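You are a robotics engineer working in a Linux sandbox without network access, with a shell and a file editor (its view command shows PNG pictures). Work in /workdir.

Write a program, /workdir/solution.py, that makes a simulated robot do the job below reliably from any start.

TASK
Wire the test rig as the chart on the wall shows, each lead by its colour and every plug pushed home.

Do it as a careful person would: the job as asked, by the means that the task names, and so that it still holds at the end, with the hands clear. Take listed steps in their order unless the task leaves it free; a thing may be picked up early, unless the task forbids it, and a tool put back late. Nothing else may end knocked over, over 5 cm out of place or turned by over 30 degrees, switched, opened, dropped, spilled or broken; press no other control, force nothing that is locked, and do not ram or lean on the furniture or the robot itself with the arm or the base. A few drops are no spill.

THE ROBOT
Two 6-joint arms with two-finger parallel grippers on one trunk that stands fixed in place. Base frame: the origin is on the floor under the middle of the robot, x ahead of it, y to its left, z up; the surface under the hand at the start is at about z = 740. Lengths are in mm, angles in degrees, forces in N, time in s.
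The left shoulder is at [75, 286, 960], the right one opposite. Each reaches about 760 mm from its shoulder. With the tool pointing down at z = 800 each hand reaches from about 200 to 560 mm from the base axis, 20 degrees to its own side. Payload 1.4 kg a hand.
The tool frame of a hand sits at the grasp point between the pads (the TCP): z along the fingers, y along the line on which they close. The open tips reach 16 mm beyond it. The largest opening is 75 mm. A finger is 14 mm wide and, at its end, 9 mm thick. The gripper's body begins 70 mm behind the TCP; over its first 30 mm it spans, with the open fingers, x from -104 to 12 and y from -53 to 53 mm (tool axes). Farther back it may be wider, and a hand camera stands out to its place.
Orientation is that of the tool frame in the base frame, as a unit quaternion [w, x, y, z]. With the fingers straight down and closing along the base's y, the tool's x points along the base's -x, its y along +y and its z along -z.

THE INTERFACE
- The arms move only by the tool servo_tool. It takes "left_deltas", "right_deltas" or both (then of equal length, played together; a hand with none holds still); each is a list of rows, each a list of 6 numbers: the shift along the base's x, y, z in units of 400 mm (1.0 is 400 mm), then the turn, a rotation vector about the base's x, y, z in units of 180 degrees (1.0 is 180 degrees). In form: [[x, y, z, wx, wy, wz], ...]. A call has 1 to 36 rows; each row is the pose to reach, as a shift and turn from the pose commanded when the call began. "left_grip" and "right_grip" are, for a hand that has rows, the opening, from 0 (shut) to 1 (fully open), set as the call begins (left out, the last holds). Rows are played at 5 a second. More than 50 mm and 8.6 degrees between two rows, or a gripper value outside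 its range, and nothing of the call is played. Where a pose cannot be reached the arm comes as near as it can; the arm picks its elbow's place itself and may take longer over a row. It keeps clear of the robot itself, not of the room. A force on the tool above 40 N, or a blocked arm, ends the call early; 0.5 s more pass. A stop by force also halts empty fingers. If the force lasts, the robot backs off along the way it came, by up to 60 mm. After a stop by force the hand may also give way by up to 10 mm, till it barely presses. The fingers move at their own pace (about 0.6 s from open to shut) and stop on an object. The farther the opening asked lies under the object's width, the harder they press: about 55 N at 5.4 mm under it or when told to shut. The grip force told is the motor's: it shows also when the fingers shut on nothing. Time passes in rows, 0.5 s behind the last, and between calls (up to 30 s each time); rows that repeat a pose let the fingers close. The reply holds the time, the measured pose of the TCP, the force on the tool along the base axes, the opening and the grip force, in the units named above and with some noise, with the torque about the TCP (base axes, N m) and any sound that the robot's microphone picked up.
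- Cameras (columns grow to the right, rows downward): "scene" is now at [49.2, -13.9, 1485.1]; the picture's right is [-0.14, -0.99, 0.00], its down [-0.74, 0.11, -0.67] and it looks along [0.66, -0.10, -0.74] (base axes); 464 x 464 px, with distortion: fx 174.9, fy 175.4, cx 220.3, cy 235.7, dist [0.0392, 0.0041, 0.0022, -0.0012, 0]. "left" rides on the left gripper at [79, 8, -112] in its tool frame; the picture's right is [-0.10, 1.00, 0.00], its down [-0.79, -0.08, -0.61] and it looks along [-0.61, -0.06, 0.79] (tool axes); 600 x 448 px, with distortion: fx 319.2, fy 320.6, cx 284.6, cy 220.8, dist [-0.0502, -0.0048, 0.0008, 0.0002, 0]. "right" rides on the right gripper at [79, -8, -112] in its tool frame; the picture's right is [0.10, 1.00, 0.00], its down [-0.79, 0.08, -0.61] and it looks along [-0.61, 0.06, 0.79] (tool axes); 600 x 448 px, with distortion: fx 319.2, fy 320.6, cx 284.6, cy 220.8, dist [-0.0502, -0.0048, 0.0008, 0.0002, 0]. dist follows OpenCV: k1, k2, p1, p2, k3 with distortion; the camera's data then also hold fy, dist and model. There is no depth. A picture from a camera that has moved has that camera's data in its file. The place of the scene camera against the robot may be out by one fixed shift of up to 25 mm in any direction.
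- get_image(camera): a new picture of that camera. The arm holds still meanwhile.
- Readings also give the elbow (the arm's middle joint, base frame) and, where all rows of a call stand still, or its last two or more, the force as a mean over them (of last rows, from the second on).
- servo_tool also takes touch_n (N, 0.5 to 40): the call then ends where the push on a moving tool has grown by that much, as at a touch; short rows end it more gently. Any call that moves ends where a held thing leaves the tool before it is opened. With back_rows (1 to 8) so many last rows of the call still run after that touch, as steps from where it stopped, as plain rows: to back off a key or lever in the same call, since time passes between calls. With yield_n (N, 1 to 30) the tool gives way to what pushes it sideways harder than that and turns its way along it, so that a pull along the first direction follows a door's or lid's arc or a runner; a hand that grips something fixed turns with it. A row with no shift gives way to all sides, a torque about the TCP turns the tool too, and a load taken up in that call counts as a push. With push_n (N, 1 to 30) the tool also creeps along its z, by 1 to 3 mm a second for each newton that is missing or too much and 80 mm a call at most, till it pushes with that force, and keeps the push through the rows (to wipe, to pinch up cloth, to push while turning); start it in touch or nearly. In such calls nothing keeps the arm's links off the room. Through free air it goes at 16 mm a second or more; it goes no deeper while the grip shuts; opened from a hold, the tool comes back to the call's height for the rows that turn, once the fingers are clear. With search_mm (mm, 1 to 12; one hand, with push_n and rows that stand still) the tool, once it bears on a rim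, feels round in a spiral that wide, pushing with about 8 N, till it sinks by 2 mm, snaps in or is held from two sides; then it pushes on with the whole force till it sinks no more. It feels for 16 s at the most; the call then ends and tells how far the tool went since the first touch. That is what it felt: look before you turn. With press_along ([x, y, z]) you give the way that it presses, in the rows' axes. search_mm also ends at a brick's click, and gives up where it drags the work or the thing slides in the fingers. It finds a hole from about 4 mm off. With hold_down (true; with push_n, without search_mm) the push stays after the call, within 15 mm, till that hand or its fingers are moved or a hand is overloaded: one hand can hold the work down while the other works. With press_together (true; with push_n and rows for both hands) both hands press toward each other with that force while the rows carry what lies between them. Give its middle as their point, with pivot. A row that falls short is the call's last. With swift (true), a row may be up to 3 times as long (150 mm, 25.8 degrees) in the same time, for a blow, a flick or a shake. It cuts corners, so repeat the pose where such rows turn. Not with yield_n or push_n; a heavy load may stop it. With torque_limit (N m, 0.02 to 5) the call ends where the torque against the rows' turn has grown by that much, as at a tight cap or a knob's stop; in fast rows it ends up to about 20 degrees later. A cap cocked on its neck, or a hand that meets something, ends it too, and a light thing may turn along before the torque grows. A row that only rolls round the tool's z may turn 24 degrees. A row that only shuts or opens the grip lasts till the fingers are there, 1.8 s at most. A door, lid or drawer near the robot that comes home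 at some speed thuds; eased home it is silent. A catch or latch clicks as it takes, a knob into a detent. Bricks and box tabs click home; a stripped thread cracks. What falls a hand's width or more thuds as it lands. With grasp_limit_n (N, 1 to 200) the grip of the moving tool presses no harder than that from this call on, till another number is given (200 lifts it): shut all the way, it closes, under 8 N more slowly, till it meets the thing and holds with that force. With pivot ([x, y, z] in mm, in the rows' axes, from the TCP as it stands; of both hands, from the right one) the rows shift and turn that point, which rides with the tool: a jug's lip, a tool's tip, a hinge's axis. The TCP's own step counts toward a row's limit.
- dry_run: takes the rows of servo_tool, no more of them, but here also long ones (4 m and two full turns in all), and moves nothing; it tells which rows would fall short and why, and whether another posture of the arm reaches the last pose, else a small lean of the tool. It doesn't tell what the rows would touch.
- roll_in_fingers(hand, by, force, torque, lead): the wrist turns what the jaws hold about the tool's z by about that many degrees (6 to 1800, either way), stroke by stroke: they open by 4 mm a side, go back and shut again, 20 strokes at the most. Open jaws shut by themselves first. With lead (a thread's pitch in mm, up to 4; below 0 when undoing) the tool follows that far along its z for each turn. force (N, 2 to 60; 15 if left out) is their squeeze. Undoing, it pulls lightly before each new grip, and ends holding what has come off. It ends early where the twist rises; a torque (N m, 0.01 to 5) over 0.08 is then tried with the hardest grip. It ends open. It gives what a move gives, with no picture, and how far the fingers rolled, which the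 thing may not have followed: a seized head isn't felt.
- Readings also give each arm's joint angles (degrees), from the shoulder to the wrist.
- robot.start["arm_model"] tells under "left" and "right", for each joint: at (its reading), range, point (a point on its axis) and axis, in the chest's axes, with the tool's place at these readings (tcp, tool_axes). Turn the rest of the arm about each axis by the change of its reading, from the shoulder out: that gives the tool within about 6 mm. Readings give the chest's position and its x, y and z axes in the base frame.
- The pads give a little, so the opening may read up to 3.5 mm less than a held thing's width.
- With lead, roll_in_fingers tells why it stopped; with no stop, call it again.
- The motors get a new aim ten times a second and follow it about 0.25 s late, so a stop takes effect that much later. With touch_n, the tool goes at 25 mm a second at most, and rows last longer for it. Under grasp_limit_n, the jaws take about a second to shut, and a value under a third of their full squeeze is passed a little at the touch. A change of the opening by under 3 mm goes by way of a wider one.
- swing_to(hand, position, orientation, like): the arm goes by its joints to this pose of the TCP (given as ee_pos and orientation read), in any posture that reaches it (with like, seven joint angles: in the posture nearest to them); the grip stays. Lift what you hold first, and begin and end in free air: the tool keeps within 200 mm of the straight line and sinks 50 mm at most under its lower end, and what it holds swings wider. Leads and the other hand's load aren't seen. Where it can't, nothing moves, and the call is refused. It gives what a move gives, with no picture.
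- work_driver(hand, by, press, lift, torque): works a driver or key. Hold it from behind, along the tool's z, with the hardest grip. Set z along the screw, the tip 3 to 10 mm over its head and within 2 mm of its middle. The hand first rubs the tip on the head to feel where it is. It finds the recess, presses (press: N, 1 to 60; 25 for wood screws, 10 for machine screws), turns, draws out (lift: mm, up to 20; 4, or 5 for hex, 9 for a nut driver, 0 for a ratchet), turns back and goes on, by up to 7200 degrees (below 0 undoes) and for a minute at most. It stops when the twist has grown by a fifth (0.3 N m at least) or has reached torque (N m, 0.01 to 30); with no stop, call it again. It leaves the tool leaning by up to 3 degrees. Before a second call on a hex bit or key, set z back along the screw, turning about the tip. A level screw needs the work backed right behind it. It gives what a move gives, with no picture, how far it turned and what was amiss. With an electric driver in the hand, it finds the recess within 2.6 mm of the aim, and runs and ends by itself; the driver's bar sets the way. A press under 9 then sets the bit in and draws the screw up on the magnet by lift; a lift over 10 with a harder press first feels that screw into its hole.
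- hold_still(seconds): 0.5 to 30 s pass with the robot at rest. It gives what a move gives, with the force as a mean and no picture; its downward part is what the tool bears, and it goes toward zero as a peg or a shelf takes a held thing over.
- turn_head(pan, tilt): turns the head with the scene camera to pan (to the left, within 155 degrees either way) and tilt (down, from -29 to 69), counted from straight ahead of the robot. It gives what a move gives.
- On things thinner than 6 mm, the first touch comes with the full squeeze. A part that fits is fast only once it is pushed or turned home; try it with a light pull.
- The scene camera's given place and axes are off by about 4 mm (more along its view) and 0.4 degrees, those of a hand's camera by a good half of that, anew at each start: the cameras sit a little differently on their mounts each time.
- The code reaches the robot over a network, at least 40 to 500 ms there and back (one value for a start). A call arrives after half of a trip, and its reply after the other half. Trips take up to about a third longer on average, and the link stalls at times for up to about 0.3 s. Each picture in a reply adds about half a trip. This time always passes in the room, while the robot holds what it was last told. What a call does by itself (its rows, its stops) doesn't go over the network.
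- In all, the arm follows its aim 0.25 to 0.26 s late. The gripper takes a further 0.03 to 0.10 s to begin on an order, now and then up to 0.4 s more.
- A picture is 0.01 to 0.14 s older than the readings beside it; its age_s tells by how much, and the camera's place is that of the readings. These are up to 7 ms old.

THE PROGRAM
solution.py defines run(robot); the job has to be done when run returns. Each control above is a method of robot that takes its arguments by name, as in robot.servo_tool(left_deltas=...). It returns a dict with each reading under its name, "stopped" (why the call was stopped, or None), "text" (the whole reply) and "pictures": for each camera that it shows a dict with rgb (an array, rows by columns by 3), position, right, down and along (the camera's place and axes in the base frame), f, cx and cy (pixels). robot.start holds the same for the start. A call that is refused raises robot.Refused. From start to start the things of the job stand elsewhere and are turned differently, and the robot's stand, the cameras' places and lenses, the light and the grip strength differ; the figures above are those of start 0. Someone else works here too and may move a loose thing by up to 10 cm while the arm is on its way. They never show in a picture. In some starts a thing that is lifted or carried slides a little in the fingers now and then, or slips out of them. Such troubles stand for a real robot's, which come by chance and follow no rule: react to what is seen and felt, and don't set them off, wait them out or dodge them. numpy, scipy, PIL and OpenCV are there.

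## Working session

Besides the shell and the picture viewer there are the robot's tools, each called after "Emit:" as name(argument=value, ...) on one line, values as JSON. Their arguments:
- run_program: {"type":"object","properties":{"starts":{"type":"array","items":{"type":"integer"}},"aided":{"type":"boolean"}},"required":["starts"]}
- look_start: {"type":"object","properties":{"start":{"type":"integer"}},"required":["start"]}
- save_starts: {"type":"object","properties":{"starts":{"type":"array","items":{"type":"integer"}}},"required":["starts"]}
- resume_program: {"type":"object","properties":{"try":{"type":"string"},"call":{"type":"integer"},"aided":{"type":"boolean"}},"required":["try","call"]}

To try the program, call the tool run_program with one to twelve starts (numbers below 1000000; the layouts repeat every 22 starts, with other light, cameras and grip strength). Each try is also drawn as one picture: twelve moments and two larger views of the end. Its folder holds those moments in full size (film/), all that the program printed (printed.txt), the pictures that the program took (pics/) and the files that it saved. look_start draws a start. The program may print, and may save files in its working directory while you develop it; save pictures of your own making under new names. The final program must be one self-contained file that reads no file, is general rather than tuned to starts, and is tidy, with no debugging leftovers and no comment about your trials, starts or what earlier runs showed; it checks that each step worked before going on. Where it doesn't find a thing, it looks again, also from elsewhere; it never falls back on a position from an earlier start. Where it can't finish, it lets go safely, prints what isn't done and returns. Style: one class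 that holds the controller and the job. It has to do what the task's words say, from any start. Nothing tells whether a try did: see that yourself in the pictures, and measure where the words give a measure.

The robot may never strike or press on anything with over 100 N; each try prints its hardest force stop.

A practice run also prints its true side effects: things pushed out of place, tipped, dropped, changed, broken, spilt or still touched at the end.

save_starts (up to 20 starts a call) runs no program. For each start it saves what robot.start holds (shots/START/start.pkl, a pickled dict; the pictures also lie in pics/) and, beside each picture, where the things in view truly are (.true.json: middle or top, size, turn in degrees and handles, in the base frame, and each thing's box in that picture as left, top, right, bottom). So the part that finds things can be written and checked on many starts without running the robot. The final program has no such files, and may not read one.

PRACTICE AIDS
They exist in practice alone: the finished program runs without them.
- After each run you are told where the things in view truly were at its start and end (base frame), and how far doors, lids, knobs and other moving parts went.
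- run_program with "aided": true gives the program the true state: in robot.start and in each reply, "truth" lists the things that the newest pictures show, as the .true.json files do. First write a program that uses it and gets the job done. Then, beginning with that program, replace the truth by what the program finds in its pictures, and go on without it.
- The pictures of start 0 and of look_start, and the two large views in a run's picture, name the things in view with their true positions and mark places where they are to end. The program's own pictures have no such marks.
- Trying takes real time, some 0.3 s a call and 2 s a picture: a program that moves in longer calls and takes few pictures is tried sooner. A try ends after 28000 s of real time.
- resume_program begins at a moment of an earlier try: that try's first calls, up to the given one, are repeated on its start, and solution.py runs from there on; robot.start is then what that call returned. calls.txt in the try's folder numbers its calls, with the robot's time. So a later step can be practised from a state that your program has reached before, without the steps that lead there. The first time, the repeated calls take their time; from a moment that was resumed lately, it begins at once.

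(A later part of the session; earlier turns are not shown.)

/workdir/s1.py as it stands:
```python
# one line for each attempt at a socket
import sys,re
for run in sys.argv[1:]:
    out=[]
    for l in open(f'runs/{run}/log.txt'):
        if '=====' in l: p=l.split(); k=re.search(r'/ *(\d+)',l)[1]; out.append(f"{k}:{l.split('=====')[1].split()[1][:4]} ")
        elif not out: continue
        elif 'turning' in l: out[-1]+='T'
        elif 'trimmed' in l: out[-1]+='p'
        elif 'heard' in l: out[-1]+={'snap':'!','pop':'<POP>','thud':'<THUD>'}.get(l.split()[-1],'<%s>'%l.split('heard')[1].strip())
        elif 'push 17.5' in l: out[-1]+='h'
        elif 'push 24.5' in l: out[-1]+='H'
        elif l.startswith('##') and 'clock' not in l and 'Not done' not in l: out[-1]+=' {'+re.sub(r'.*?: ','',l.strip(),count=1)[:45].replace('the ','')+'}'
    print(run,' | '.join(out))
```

Emit:
run_program(starts=[76,77,78,79,80,81,82,83,85,86,87], aided=true)

```text
start 76: the program ran to its end; ended at 1249 s after 590 calls; force stops 0; side effects: none; picture: runs/032_start76/film.png
truly, at the start (base frame, mm): red lead middle [250.0, 184.0, 743.0]; red plug middle [248.0, 359.0, 746.0], turned 1.0 degrees; red plug middle [251.0, 9.0, 746.0], turned -179.0 degrees; yellow lead middle [292.0, 175.0, 743.0]; yellow plug middle [281.0, 350.0, 746.0], turned 4.0 degrees; yellow plug middle [304.0, -2.0, 746.0], turned -176.0 degrees; blue lead middle [391.0, 59.0, 743.0]; blue plug middle [364.0, 233.0, 746.0], turned 9.0 degrees; blue plug middle [418.0, -116.0, 746.0], turned -171.0 degrees; green lead middle [217.0, -279.0, 743.0]; green plug middle [245.0, -104.0, 746.0], turned -9.0 degrees; green plug middle [189.0, -453.0, 746.0], turned 171.0 degrees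; white lead middle [372.0, -187.0, 744.0]; white plug middle [347.0, -14.0, 746.0], turned 12.0 degrees; white plug middle [417.0, -356.0, 746.0], turned -168.0 degrees; purple lead middle [388.0, -287.0, 743.0]
truly, at the end (base frame, mm): red lead middle [377.0, 195.0, 768.0]; red plug middle [443.0, 322.0, 781.0], turned -90.0 degrees; red plug middle [444.0, 70.0, 782.0], turned -90.0 degrees; yellow lead middle [376.0, 115.0, 772.0]; yellow plug middle [445.0, 240.0, 782.0], turned -90.0 degrees; yellow plug middle [445.0, -9.0, 782.0], turned -90.0 degrees; blue lead middle [355.0, 96.0, 761.0]; blue plug middle [445.0, 158.0, 782.0], turned -90.0 degrees; blue plug middle [445.0, 30.0, 782.0], turned -90.0 degrees; green lead middle [359.0, -175.0, 763.0]; green plug middle [445.0, -90.0, 783.0], turned -89.0 degrees; green plug middle [445.0, -258.0, 782.0], turned -89.0 degrees; white lead middle [368.0, -234.0, 761.0]; white plug middle [444.0, -130.0, 782.0], turned -90.0 degrees; white plug middle [444.0, -340.0, 782.0], turned -90.0 degrees; purple lead middle [379.0, -296.0, 766.0]
white plug for USB: the plug is not home
purple plug for SPEAKER: the purple plug was lost from view
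green plug for SERVO: the green plug does not sit right in the fingers
All plugs are home.
clock 1248.4 calls 590 pics 176 real 995

start 77: the program ran to its end; ended at 884 s after 417 calls; force stops 0; side effects: none; picture: runs/032_start77/film.png
truly, at the start (base frame, mm): red lead middle [215.0, 160.0, 743.0]; red plug middle [188.0, 333.0, 746.0], turned 9.0 degrees; red plug middle [243.0, -12.0, 746.0], turned -171.0 degrees; yellow lead middle [277.0, 156.0, 743.0]; yellow plug middle [277.0, 333.0, 746.0], turned 0.0 degrees; yellow plug middle [277.0, -20.0, 746.0], turned 180.0 degrees; blue lead middle [398.0, 122.0, 743.0]; blue plug middle [394.0, 298.0, 746.0], turned 1.0 degrees; blue plug middle [401.0, -55.0, 746.0], turned -179.0 degrees; green lead middle [213.0, -274.0, 743.0]; green plug middle [188.0, -99.0, 746.0], turned 8.0 degrees; green plug middle [237.0, -448.0, 746.0], turned -172.0 degrees; white lead middle [274.0, -263.0, 743.0]; white plug middle [265.0, -89.0, 746.0], turned 3.0 degrees; white plug middle [284.0, -437.0, 746.0], turned -177.0 degrees; purple lead middle [351.0, -270.0, 743.0]
truly, at the end (base frame, mm): red lead middle [374.0, 195.0, 771.0]; red plug middle [443.0, 322.0, 782.0], turned -89.0 degrees; red plug middle [444.0, 70.0, 782.0], turned -91.0 degrees; yellow lead middle [381.0, 111.0, 773.0]; yellow plug middle [445.0, 240.0, 782.0], turned -90.0 degrees; yellow plug middle [445.0, -9.0, 783.0], turned -91.0 degrees; blue lead middle [355.0, 100.0, 761.0]; blue plug middle [445.0, 158.0, 782.0], turned -90.0 degrees; blue plug middle [445.0, 31.0, 782.0], turned -92.0 degrees; green lead middle [358.0, -176.0, 764.0]; green plug middle [445.0, -90.0, 782.0], turned -88.0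 degrees; green plug middle [445.0, -258.0, 783.0], turned -89.0 degrees; white lead middle [366.0, -238.0, 764.0]; white plug middle [444.0, -130.0, 782.0], turned -90.0 degrees; white plug middle [444.0, -340.0, 782.0], turned -90.0 degrees; purple lead middle [380.0, -298.0, 768.0]
All plugs are home.
clock 884.3 calls 417 pics 124 real 698

start 78: the program ran to its end; ended at 874 s after 425 calls; force stops 0; side effects: none; picture: runs/032_start78/film.png
truly, at the start (base frame, mm): red lead middle [312.0, 125.0, 743.0]; red plug middle [326.0, 299.0, 746.0], turned -5.0 degrees; red plug middle [298.0, -50.0, 746.0], turned 175.0 degrees; yellow lead middle [364.0, 155.0, 743.0]; yellow plug middle [364.0, 331.0, 746.0], turned 0.0 degrees; yellow plug middle [364.0, -22.0, 746.0], turned -180.0 degrees; blue lead middle [416.0, 148.0, 743.0]; blue plug middle [422.0, 325.0, 746.0], turned -2.0 degrees; blue plug middle [411.0, -28.0, 746.0], turned 178.0 degrees; green lead middle [342.0, -291.0, 743.0]; green plug middle [346.0, -115.0, 746.0], turned -1.0 degrees; green plug middle [339.0, -468.0, 746.0], turned 179.0 degrees; white lead middle [449.0, -264.0, 743.0]; white plug middle [394.0, -99.0, 746.0], turned 19.0 degrees; white plug middle [506.0, -429.0, 746.0], turned -161.0 degrees; purple lead middle [451.0, -184.0, 743.0]
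truly, at the end (base frame, mm): red lead middle [477.0, 196.0, 771.0]; red plug middle [544.0, 322.0, 782.0], turned -89.0 degrees; red plug middle [544.0, 70.0, 782.0], turned -90.0 degrees; yellow lead middle [476.0, 115.0, 772.0]; yellow plug middle [545.0, 240.0, 782.0], turned -90.0 degrees; yellow plug middle [545.0, -10.0, 783.0], turned -90.0 degrees; blue lead middle [455.0, 97.0, 762.0]; blue plug middle [545.0, 158.0, 782.0], turned -90.0 degrees; blue plug middle [545.0, 30.0, 782.0], turned -91.0 degrees; green lead middle [458.0, -175.0, 763.0]; green plug middle [545.0, -90.0, 783.0], turned -89.0 degrees; green plug middle [545.0, -258.0, 782.0], turned -90.0 degrees; white lead middle [476.0, -248.0, 771.0]; white plug middle [543.0, -131.0, 782.0], turned -88.0 degrees; white plug middle [543.0, -340.0, 782.0], turned -91.0 degrees; purple lead middle [480.0, -296.0, 763.0]
All plugs are home.
clock 874.2 calls 425 pics 124 real 736

start 79: the program ran to its end; ended at 1270 s after 550 calls; force stops 0; side effects: none; picture: runs/032_start79/film.png
truly, at the start (base frame, mm): red lead middle [217.0, 39.0, 743.0]; red plug middle [224.0, 214.0, 746.0], turned -2.0 degrees; red plug middle [210.0, -136.0, 746.0], turned 178.0 degrees; yellow lead middle [287.0, 107.0, 743.0]; yellow plug middle [275.0, 283.0, 746.0], turned 4.0 degrees; yellow plug middle [299.0, -69.0, 746.0], turned -176.0 degrees; blue lead middle [394.0, 117.0, 743.0]; blue plug middle [391.0, 293.0, 746.0], turned 1.0 degrees; blue plug middle [396.0, -59.0, 746.0], turned -179.0 degrees; green lead middle [233.0, -334.0, 743.0]; green plug middle [256.0, -159.0, 746.0], turned -8.0 degrees; white lead middle [283.0, -335.0, 743.0]; white plug middle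 [313.0, -163.0, 746.0], turned -10.0 degrees; white plug middle [253.0, -507.0, 746.0], turned 170.0 degrees; purple lead middle [372.0, -332.0, 743.0]; purple plug middle [366.0, -156.0, 746.0], turned 2.0 degrees
truly, at the end (base frame, mm): red lead middle [377.0, 146.0, 773.0]; red plug middle [444.0, 272.0, 782.0], turned -90.0 degrees; red plug middle [444.0, 21.0, 782.0], turned -91.0 degrees; yellow lead middle [376.0, 65.0, 771.0]; yellow plug middle [445.0, 190.0, 782.0], turned -89.0 degrees; yellow plug middle [445.0, -59.0, 782.0], turned -91.0 degrees; blue lead middle [355.0, 50.0, 761.0]; blue plug middle [445.0, 108.0, 782.0], turned -90.0 degrees; blue plug middle [445.0, -19.0, 782.0], turned -91.0 degrees; green lead middle [359.0, -225.0, 761.0]; green plug middle [445.0, -140.0, 781.0], turned -90.0 degrees; green plug middle [445.0, -308.0, 782.0], turned -90.0 degrees; white lead middle [367.0, -287.0, 762.0]; white plug middle [443.0, -180.0, 782.0], turned -90.0 degrees; white plug middle [443.0, -390.0, 781.0], turned -90.0 degrees; purple lead middle [380.0, -347.0, 765.0]
red plug for BATTERY: the red plug did not go into BATTERY
All plugs are home.
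clock 1269.8 calls 550 pics 150 real 992

start 80: the program ran to its end; ended at 918 s after 431 calls; force stops 0; side effects: none; picture: runs/032_start80/film.png
truly, at the start (base frame, mm): red lead middle [199.0, 175.0, 743.0]; red plug middle [211.0, 349.0, 746.0], turned -4.0 degrees; red plug middle [186.0, 1.0, 746.0], turned 176.0 degrees; yellow lead middle [360.0, 115.0, 744.0]; yellow plug middle [312.0, 285.0, 746.0], turned 16.0 degrees; yellow plug middle [408.0, -55.0, 746.0], turned -164.0 degrees; blue lead middle [371.0, 163.0, 743.0]; blue plug middle [387.0, 339.0, 746.0], turned -5.0 degrees; blue plug middle [354.0, -11.0, 746.0], turned 177.0 degrees; green lead middle [240.0, -270.0, 743.0]; green plug middle [228.0, -93.0, 746.0], turned 4.0 degrees; green plug middle [252.0, -445.0, 746.0], turned -176.0 degrees; white lead middle [306.0, -232.0, 743.0]; white plug middle [304.0, -57.0, 746.0], turned 1.0 degrees; white plug middle [309.0, -406.0, 746.0], turned -179.0 degrees; purple lead middle [351.0, -294.0, 743.0]
truly, at the end (base frame, mm): red lead middle [377.0, 195.0, 772.0]; red plug middle [444.0, 322.0, 782.0], turned -89.0 degrees; red plug middle [444.0, 70.0, 782.0], turned -91.0 degrees; yellow lead middle [378.0, 115.0, 769.0]; yellow plug middle [445.0, 240.0, 783.0], turned -91.0 degrees; yellow plug middle [445.0, -10.0, 782.0], turned -90.0 degrees; blue lead middle [358.0, 104.0, 761.0]; blue plug middle [445.0, 158.0, 782.0], turned -90.0 degrees; blue plug middle [445.0, 31.0, 782.0], turned -91.0 degrees; green lead middle [358.0, -175.0, 765.0]; green plug middle [445.0, -90.0, 782.0], turned -89.0 degrees; green plug middle [445.0, -258.0, 782.0], turned -90.0 degrees; white lead middle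 [366.0, -238.0, 764.0]; white plug middle [443.0, -130.0, 782.0], turned -89.0 degrees; white plug middle [444.0, -340.0, 782.0], turned -90.0 degrees; purple lead middle [379.0, -297.0, 767.0]
All plugs are home.
clock 918.2 calls 431 pics 128 real 756

start 81: the program ran to its end; ended at 958 s after 419 calls; force stops 0; side effects: none; picture: runs/032_start81/film.png
truly, at the start (base frame, mm): red lead middle [265.0, 150.0, 743.0]; red plug middle [292.0, 322.0, 746.0], turned -9.0 degrees; red plug middle [238.0, -23.0, 746.0], turned 171.0 degrees; yellow lead middle [346.0, 197.0, 743.0]; yellow plug middle [355.0, 373.0, 746.0], turned -3.0 degrees; yellow plug middle [337.0, 21.0, 746.0], turned 177.0 degrees; blue lead middle [436.0, 81.0, 743.0]; blue plug middle [409.0, 256.0, 746.0], turned 9.0 degrees; blue plug middle [463.0, -93.0, 746.0], turned -171.0 degrees; green lead middle [328.0, -185.0, 746.0]; green plug middle [394.0, -22.0, 746.0], turned -21.0 degrees; green plug middle [268.0, -351.0, 746.0], turned 159.0 degrees; white lead middle [345.0, -269.0, 743.0]; white plug middle [366.0, -96.0, 746.0], turned -7.0 degrees; white plug middle [324.0, -442.0, 746.0], turned 173.0 degrees; purple lead middle [430.0, -269.0, 743.0]
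truly, at the end (base frame, mm): red lead middle [428.0, 195.0, 771.0]; red plug middle [494.0, 322.0, 782.0], turned -90.0 degrees; red plug middle [494.0, 70.0, 782.0], turned -90.0 degrees; yellow lead middle [426.0, 115.0, 773.0]; yellow plug middle [495.0, 240.0, 782.0], turned -90.0 degrees; yellow plug middle [495.0, -10.0, 783.0], turned -91.0 degrees; blue lead middle [405.0, 97.0, 762.0]; blue plug middle [495.0, 158.0, 782.0], turned -90.0 degrees; blue plug middle [495.0, 30.0, 782.0], turned -90.0 degrees; green lead middle [409.0, -172.0, 765.0]; green plug middle [495.0, -90.0, 782.0], turned -90.0 degrees; green plug middle [495.0, -258.0, 781.0], turned -90.0 degrees; white lead middle [416.0, -238.0, 766.0]; white plug middle [493.0, -130.0, 783.0], turned -89.0 degrees; white plug middle [493.0, -340.0, 782.0], turned -90.0 degrees; purple lead middle [429.0, -297.0, 766.0]
All plugs are home.
clock 958.2 calls 419 pics 123 real 768

start 82: the program ran to its end; ended at 1166 s after 504 calls; force stops 0; side effects: none; picture: runs/032_start82/film.png
truly, at the start (base frame, mm): red lead middle [207.0, 85.0, 743.0]; red plug middle [220.0, 259.0, 746.0], turned -4.0 degrees; red plug middle [194.0, -90.0, 746.0], turned 176.0 degrees; yellow lead middle [290.0, 141.0, 743.0]; yellow plug middle [313.0, 316.0, 746.0], turned -7.0 degrees; yellow plug middle [267.0, -34.0, 746.0], turned 173.0 degrees; blue lead middle [399.0, 124.0, 743.0]; blue plug middle [410.0, 300.0, 746.0], turned -4.0 degrees; blue plug middle [387.0, -52.0, 746.0], turned 176.0 degrees; green lead middle [230.0, -343.0, 743.0]; green plug middle [243.0, -167.0, 746.0], turned -4.0 degrees; green plug middle [217.0, -519.0, 746.0], turned 176.0 degrees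; white lead middle [365.0, -237.0, 744.0]; white plug middle [317.0, -69.0, 746.0], turned 16.0 degrees; white plug middle [415.0, -403.0, 747.0], turned -163.0 degrees; purple lead middle [382.0, -319.0, 743.0]
truly, at the end (base frame, mm): red lead middle [377.0, 145.0, 771.0]; red plug middle [443.0, 272.0, 781.0], turned -91.0 degrees; red plug middle [444.0, 20.0, 782.0], turned -90.0 degrees; yellow lead middle [377.0, 65.0, 771.0]; yellow plug middle [445.0, 190.0, 782.0], turned -90.0 degrees; yellow plug middle [445.0, -60.0, 782.0], turned -91.0 degrees; blue lead middle [355.0, 46.0, 762.0]; blue plug middle [445.0, 108.0, 782.0], turned -90.0 degrees; blue plug middle [445.0, -20.0, 782.0], turned -90.0 degrees; green lead middle [360.0, -223.0, 762.0]; green plug middle [445.0, -141.0, 783.0], turned -88.0 degrees; green plug middle [445.0, -308.0, 782.0], turned -90.0 degrees; white lead middle [370.0, -291.0, 760.0]; white plug middle [443.0, -180.0, 781.0], turned -90.0 degrees; white plug middle [443.0, -390.0, 782.0], turned -90.0 degrees; purple lead middle [379.0, -344.0, 764.0]
purple plug for SPEAKER: the purple plug was lost from view
purple plug for SPEAKER: the purple plug was lost from view
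All plugs are home.
clock 1166.2 calls 504 pics 158 real 939

start 83: the program ran to its end; ended at 849 s after 404 calls; force stops 0; side effects: none; picture: runs/032_start83/film.png
truly, at the start (base frame, mm): red lead middle [369.0, 135.0, 743.0]; red plug middle [364.0, 310.0, 746.0], turned 2.0 degrees; red plug middle [374.0, -40.0, 746.0], turned -178.0 degrees; yellow lead middle [459.0, 32.0, 743.0]; yellow plug middle [421.0, 205.0, 746.0], turned 15.0 degrees; yellow plug middle [514.0, -135.0, 746.0], turned -165.0 degrees; blue lead middle [462.0, 140.0, 743.0]; blue plug middle [443.0, 316.0, 746.0], turned 6.0 degrees; blue plug middle [481.0, -35.0, 746.0], turned -174.0 degrees; green lead middle [309.0, -305.0, 743.0]; green plug middle [293.0, -129.0, 746.0], turned 5.0 degrees; green plug middle [325.0, -481.0, 746.0], turned -175.0 degrees; white lead middle [391.0, -279.0, 743.0]; white plug middle [370.0, -106.0, 746.0], turned 7.0 degrees; white plug middle [412.0, -452.0, 746.0], turned -173.0 degrees; purple lead middle [453.0, -335.0, 743.0]
truly, at the end (base frame, mm): red lead middle [479.0, 146.0, 765.0]; red plug middle [543.0, 272.0, 781.0], turned -89.0 degrees; red plug middle [544.0, 20.0, 782.0], turned -90.0 degrees; yellow lead middle [480.0, 63.0, 763.0]; yellow plug middle [545.0, 190.0, 781.0], turned -90.0 degrees; yellow plug middle [545.0, -59.0, 782.0], turned -91.0 degrees; blue lead middle [455.0, 47.0, 763.0]; blue plug middle [545.0, 108.0, 782.0], turned -90.0 degrees; blue plug middle [545.0, -20.0, 783.0], turned -90.0 degrees; green lead middle [458.0, -226.0, 766.0]; green plug middle [545.0, -140.0, 783.0], turned -88.0 degrees; green plug middle [545.0, -308.0, 782.0], turned -90.0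 degrees; white lead middle [466.0, -288.0, 764.0]; white plug middle [543.0, -180.0, 783.0], turned -89.0 degrees; white plug middle [543.0, -390.0, 781.0], turned -90.0 degrees; purple lead middle [480.0, -347.0, 767.0]
All plugs are home.
clock 849.2 calls 404 pics 121 real 749

start 85: the program ran to its end; ended at 1184 s after 528 calls; force stops 0; side effects: none; picture: runs/032_start85/film.png
truly, at the start (base frame, mm): red lead middle [227.0, 189.0, 743.0]; red plug middle [244.0, 363.0, 746.0], turned -6.0 degrees; red plug middle [210.0, 15.0, 746.0], turned 174.0 degrees; yellow lead middle [355.0, 115.0, 747.0]; yellow plug middle [310.0, 287.0, 746.0], turned 15.0 degrees; yellow plug middle [399.0, -55.0, 746.0], turned -165.0 degrees; blue lead middle [369.0, 192.0, 743.0]; blue plug middle [356.0, 368.0, 746.0], turned 4.0 degrees; blue plug middle [381.0, 16.0, 746.0], turned -176.0 degrees; green lead middle [218.0, -258.0, 743.0]; green plug middle [248.0, -84.0, 746.0], turned -9.0 degrees; green plug middle [189.0, -432.0, 746.0], turned 171.0 degrees; white lead middle [304.0, -178.0, 743.0]; white plug middle [327.0, -5.0, 746.0], turned -7.0 degrees; white plug middle [281.0, -351.0, 746.0], turned 173.0 degrees; purple lead middle [355.0, -250.0, 743.0]
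truly, at the end (base frame, mm): red lead middle [379.0, 196.0, 765.0]; red plug middle [443.0, 322.0, 782.0], turned -89.0 degrees; red plug middle [444.0, 70.0, 782.0], turned -91.0 degrees; yellow lead middle [381.0, 117.0, 761.0]; yellow plug middle [445.0, 240.0, 782.0], turned -91.0 degrees; yellow plug middle [445.0, -9.0, 781.0], turned -91.0 degrees; blue lead middle [355.0, 98.0, 762.0]; blue plug middle [445.0, 158.0, 782.0], turned -90.0 degrees; blue plug middle [445.0, 31.0, 782.0], turned -91.0 degrees; green lead middle [359.0, -175.0, 764.0]; green plug middle [445.0, -90.0, 782.0], turned -90.0 degrees; green plug middle [445.0, -258.0, 782.0], turned -89.0 degrees; white lead middle [367.0, -237.0, 764.0]; white plug middle [443.0, -130.0, 782.0], turned -90.0 degrees; white plug middle [444.0, -340.0, 782.0], turned -90.0 degrees; purple lead middle [379.0, -297.0, 766.0]
red plug for POWER: the fingers did not get around the red plug again
While pushing: the arm was stopped: stopped in row 15 (left hand): the arm was blocked (hand on something outside); the commanded pose is now the measured one
green plug for SERVO: the green plug does not sit right in the fingers
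All plugs are home.
clock 1183.7 calls 528 pics 163 real 972

start 86: the program ran to its end; ended at 876 s after 433 calls; force stops 0; side effects: none; picture: runs/032_start86/film.png
truly, at the start (base frame, mm): red lead middle [241.0, 193.0, 743.0]; red plug middle [252.0, 367.0, 746.0], turned -4.0 degrees; red plug middle [230.0, 19.0, 746.0], turned 176.0 degrees; yellow lead middle [194.0, 86.0, 743.0]; yellow plug middle [204.0, 262.0, 746.0], turned -3.0 degrees; yellow plug middle [184.0, -91.0, 746.0], turned 177.0 degrees; blue lead middle [324.0, 154.0, 743.0]; blue plug middle [345.0, 329.0, 746.0], turned -7.0 degrees; blue plug middle [302.0, -22.0, 746.0], turned 173.0 degrees; green lead middle [240.0, -247.0, 743.0]; green plug middle [254.0, -71.0, 746.0], turned -5.0 degrees; green plug middle [226.0, -422.0, 746.0], turned 175.0 degrees; white lead middle [333.0, -187.0, 743.0]; white plug middle [345.0, -13.0, 746.0], turned -4.0 degrees; white plug middle [321.0, -361.0, 746.0], turned 176.0 degrees; purple lead middle [407.0, -185.0, 743.0]
truly, at the end (base frame, mm): red lead middle [378.0, 195.0, 772.0]; red plug middle [443.0, 322.0, 783.0], turned -90.0 degrees; red plug middle [444.0, 70.0, 782.0], turned -90.0 degrees; yellow lead middle [376.0, 115.0, 772.0]; yellow plug middle [445.0, 240.0, 782.0], turned -91.0 degrees; yellow plug middle [445.0, -9.0, 782.0], turned -92.0 degrees; blue lead middle [355.0, 97.0, 761.0]; blue plug middle [445.0, 158.0, 782.0], turned -90.0 degrees; blue plug middle [445.0, 30.0, 782.0], turned -91.0 degrees; green lead middle [391.0, -203.0, 769.0]; green plug middle [445.0, -91.0, 782.0], turned -88.0 degrees; green plug middle [445.0, -258.0, 782.0], turned -90.0 degrees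; white lead middle [365.0, -237.0, 767.0]; white plug middle [443.0, -130.0, 783.0], turned -89.0 degrees; white plug middle [443.0, -340.0, 782.0], turned -90.0 degrees; purple lead middle [380.0, -290.0, 767.0]
All plugs are home.
clock 876.0 calls 433 pics 127 real 751

start 87: the program ran to its end; ended at 880 s after 411 calls; force stops 0; side effects: none; picture: runs/032_start87/film.png
truly, at the start (base frame, mm): red lead middle [344.0, 160.0, 743.0]; red plug middle [350.0, 335.0, 746.0], turned -2.0 degrees; red plug middle [338.0, -15.0, 746.0], turned 178.0 degrees; yellow lead middle [393.0, 186.0, 743.0]; yellow plug middle [413.0, 361.0, 746.0], turned -7.0 degrees; yellow plug middle [373.0, 10.0, 746.0], turned 173.0 degrees; blue lead middle [497.0, 132.0, 743.0]; blue plug middle [494.0, 308.0, 746.0], turned 1.0 degrees; blue plug middle [501.0, -45.0, 746.0], turned -179.0 degrees; green lead middle [331.0, -292.0, 743.0]; green plug middle [344.0, -116.0, 746.0], turned -4.0 degrees; green plug middle [319.0, -468.0, 746.0], turned 176.0 degrees; white lead middle [401.0, -263.0, 743.0]; white plug middle [389.0, -88.0, 746.0], turned 4.0 degrees; white plug middle [412.0, -437.0, 746.0], turned -176.0 degrees; purple lead middle [469.0, -232.0, 743.0]
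truly, at the end (base frame, mm): red lead middle [475.0, 196.0, 771.0]; red plug middle [544.0, 322.0, 782.0], turned -89.0 degrees; red plug middle [543.0, 71.0, 783.0], turned -92.0 degrees; yellow lead middle [482.0, 110.0, 773.0]; yellow plug middle [545.0, 240.0, 782.0], turned -90.0 degrees; yellow plug middle [545.0, -10.0, 783.0], turned -90.0 degrees; blue lead middle [455.0, 99.0, 762.0]; blue plug middle [545.0, 159.0, 783.0], turned -91.0 degrees; blue plug middle [545.0, 30.0, 782.0], turned -90.0 degrees; green lead middle [459.0, -176.0, 764.0]; green plug middle [545.0, -90.0, 783.0], turned -88.0 degrees; green plug middle [545.0, -258.0, 782.0], turned -89.0 degrees; white lead middle [466.0, -238.0, 760.0]; white plug middle [543.0, -130.0, 781.0], turned -89.0 degrees; white plug middle [543.0, -340.0, 782.0], turned -90.0 degrees; purple lead middle [480.0, -297.0, 767.0]
All plugs are home.
clock 879.4 calls 411 pics 120 real 749
```

```bash
cd /workdir && cp part1.py old/part1_032.py && cp part2.py old/part2_032.py && sed -i "s/elif 'turning' in l: out\[-1\]+='T'/elif 'taking' in l and \"'to'\" in l: out[-1]+='T'\n        elif ' tug ' in l: out[-1]+='G'/" s1.py && python s1.py $(ls runs | grep ^032)
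```

```text
032_start76 13:A Tp!h | 25:SONA p!h | 32:BATT phH!h | 41:POWE p!h | 48:JOYS p!h | 55:B p!h | 62:CAME p!h | 69:USB phHphH {plug is not home} | 81:USB Tp!h | 96:SPEA  {purple plug was lost from view} | 100:SPEA p!h | 107:SOUN p!hhH | 118:SERV GTp {green plug does not sit right in fing} | 132:SERV p!hhH | 141:D p!h | 160:USB hH {## All plugs are home.}
032_start77 13:A p!h | 21:SONA p!h | 28:JOYS p!h | 35:B p!h | 42:BATT GTp!h | 56:POWE p!h | 65:SPEA p!h | 72:SOUN p!h | 79:CAME p!h | 86:USB p!h | 93:D Gp!h | 103:SERV p!h {## All plugs are home.}
032_start78 13:SONA p!h | 20:A p!h | 27:BATT p!hhH | 36:POWE p!h | 43:JOYS ph!HhH | 53:B p!h | 60:SERV p!h | 67:D p!h | 75:CAME p!h | 84:USB p!h | 91:SPEA p!h | 98:SOUN phHphH!h {## All plugs are home.}
032_start79 13:A p!h | 20:SONA p!h | 27:JOYS pp!hhH | 40:B p!h | 47:POWE Gp!h | 57:BATT TphHphHphHphHpphH {red plug did not go into BATTERY} | 78:BATT p!h | 85:SPEA p!h | 92:SOUN p!h | 99:CAME p!hhH | 109:USB p!h | 116:SERV Gph!HhH | 129:D ph!H {## All plugs are home.}
032_start80 13:SONA pp!h | 22:A p!h | 29:B p!h | 36:JOYS p!h | 43:POWE Gp!hhH | 55:BATT Tp!h | 66:SPEA p!h | 73:SOUN p!hhH | 82:CAME p!h | 89:USB p!h | 96:D Tp!h | 107:SERV p!h {## All plugs are home.}
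032_start81 13:A p!h | 20:SONA p!h | 27:POWE p!h | 34:BATT Tp!h | 45:JOYS p!h | 52:B p!h | 59:SPEA ph!H | 66:SOUN p!h | 73:SERV Tpp!hhH | 89:D p!h | 96:CAME p!h | 103:USB p!h {## All plugs are home.}
032_start82 13:SONA p!h | 20:A p!h | 27:JOYS p!h | 34:B p!h | 41:POWE Gp!hhH | 53:BATT Tp!h | 65:CAME p!hhH | 75:USB p!h | 82:SPEA  {purple plug was lost from view} | 86:SPEA  {purple plug was lost from view} | 90:SOUN p!h | 100:SERV Tp!h | 110:D p!h | 117:SPEA Tp!h | 142:USB hH {## All plugs are home.}
032_start83 13:BATT p!h | 20:POWE p!h | 27:B p!h | 34:JOYS Tphp!h | 46:SONA p!h | 53:A p!h | 62:SPEA p!h | 69:SOUN p!h | 76:CAME p!hhH | 86:USB p!h | 93:SERV p!h | 100:D p!h {## All plugs are home.}
032_start85 13:POWE T {fingers did not get around red plug a} | 22:BATT p!h | 29:POWE p!h | 41:B p!h | 48:JOYS ph {arm was stopped: stopped in row 15 (left }!h | 57:SONA p!h | 64:A p!h | 73:SPEA p!h | 80:SOUN p!h | 88:CAME p!h | 95:USB p!h | 102:SERV GTTp {green plug does not sit right in fing} | 121:SERV p!h | 128:D p!h | 147:POWE hH {## All plugs are home.}
032_start86 13:SONA p!h | 20:A p!h | 27:BATT p!h | 34:POWE p!hhH | 43:B Gp!h | 53:JOYS Tp!h | 65:SERV p!h | 72:D p!h | 79:SOUN Gp!h | 89:SPEA Gp!h | 99:CAME p!h | 106:USB p!h {## All plugs are home.}
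032_start87 13:A p!h | 20:SONA p!h | 27:JOYS ph!HhH | 37:B p!h | 44:BATT p!h | 51:POWE p!h | 58:SPEA pp!h | 69:SOUN p!h | 76:CAME p!h | 84:USB p!h | 92:SERV p!h | 99:D p!h {## All plugs are home.}
```

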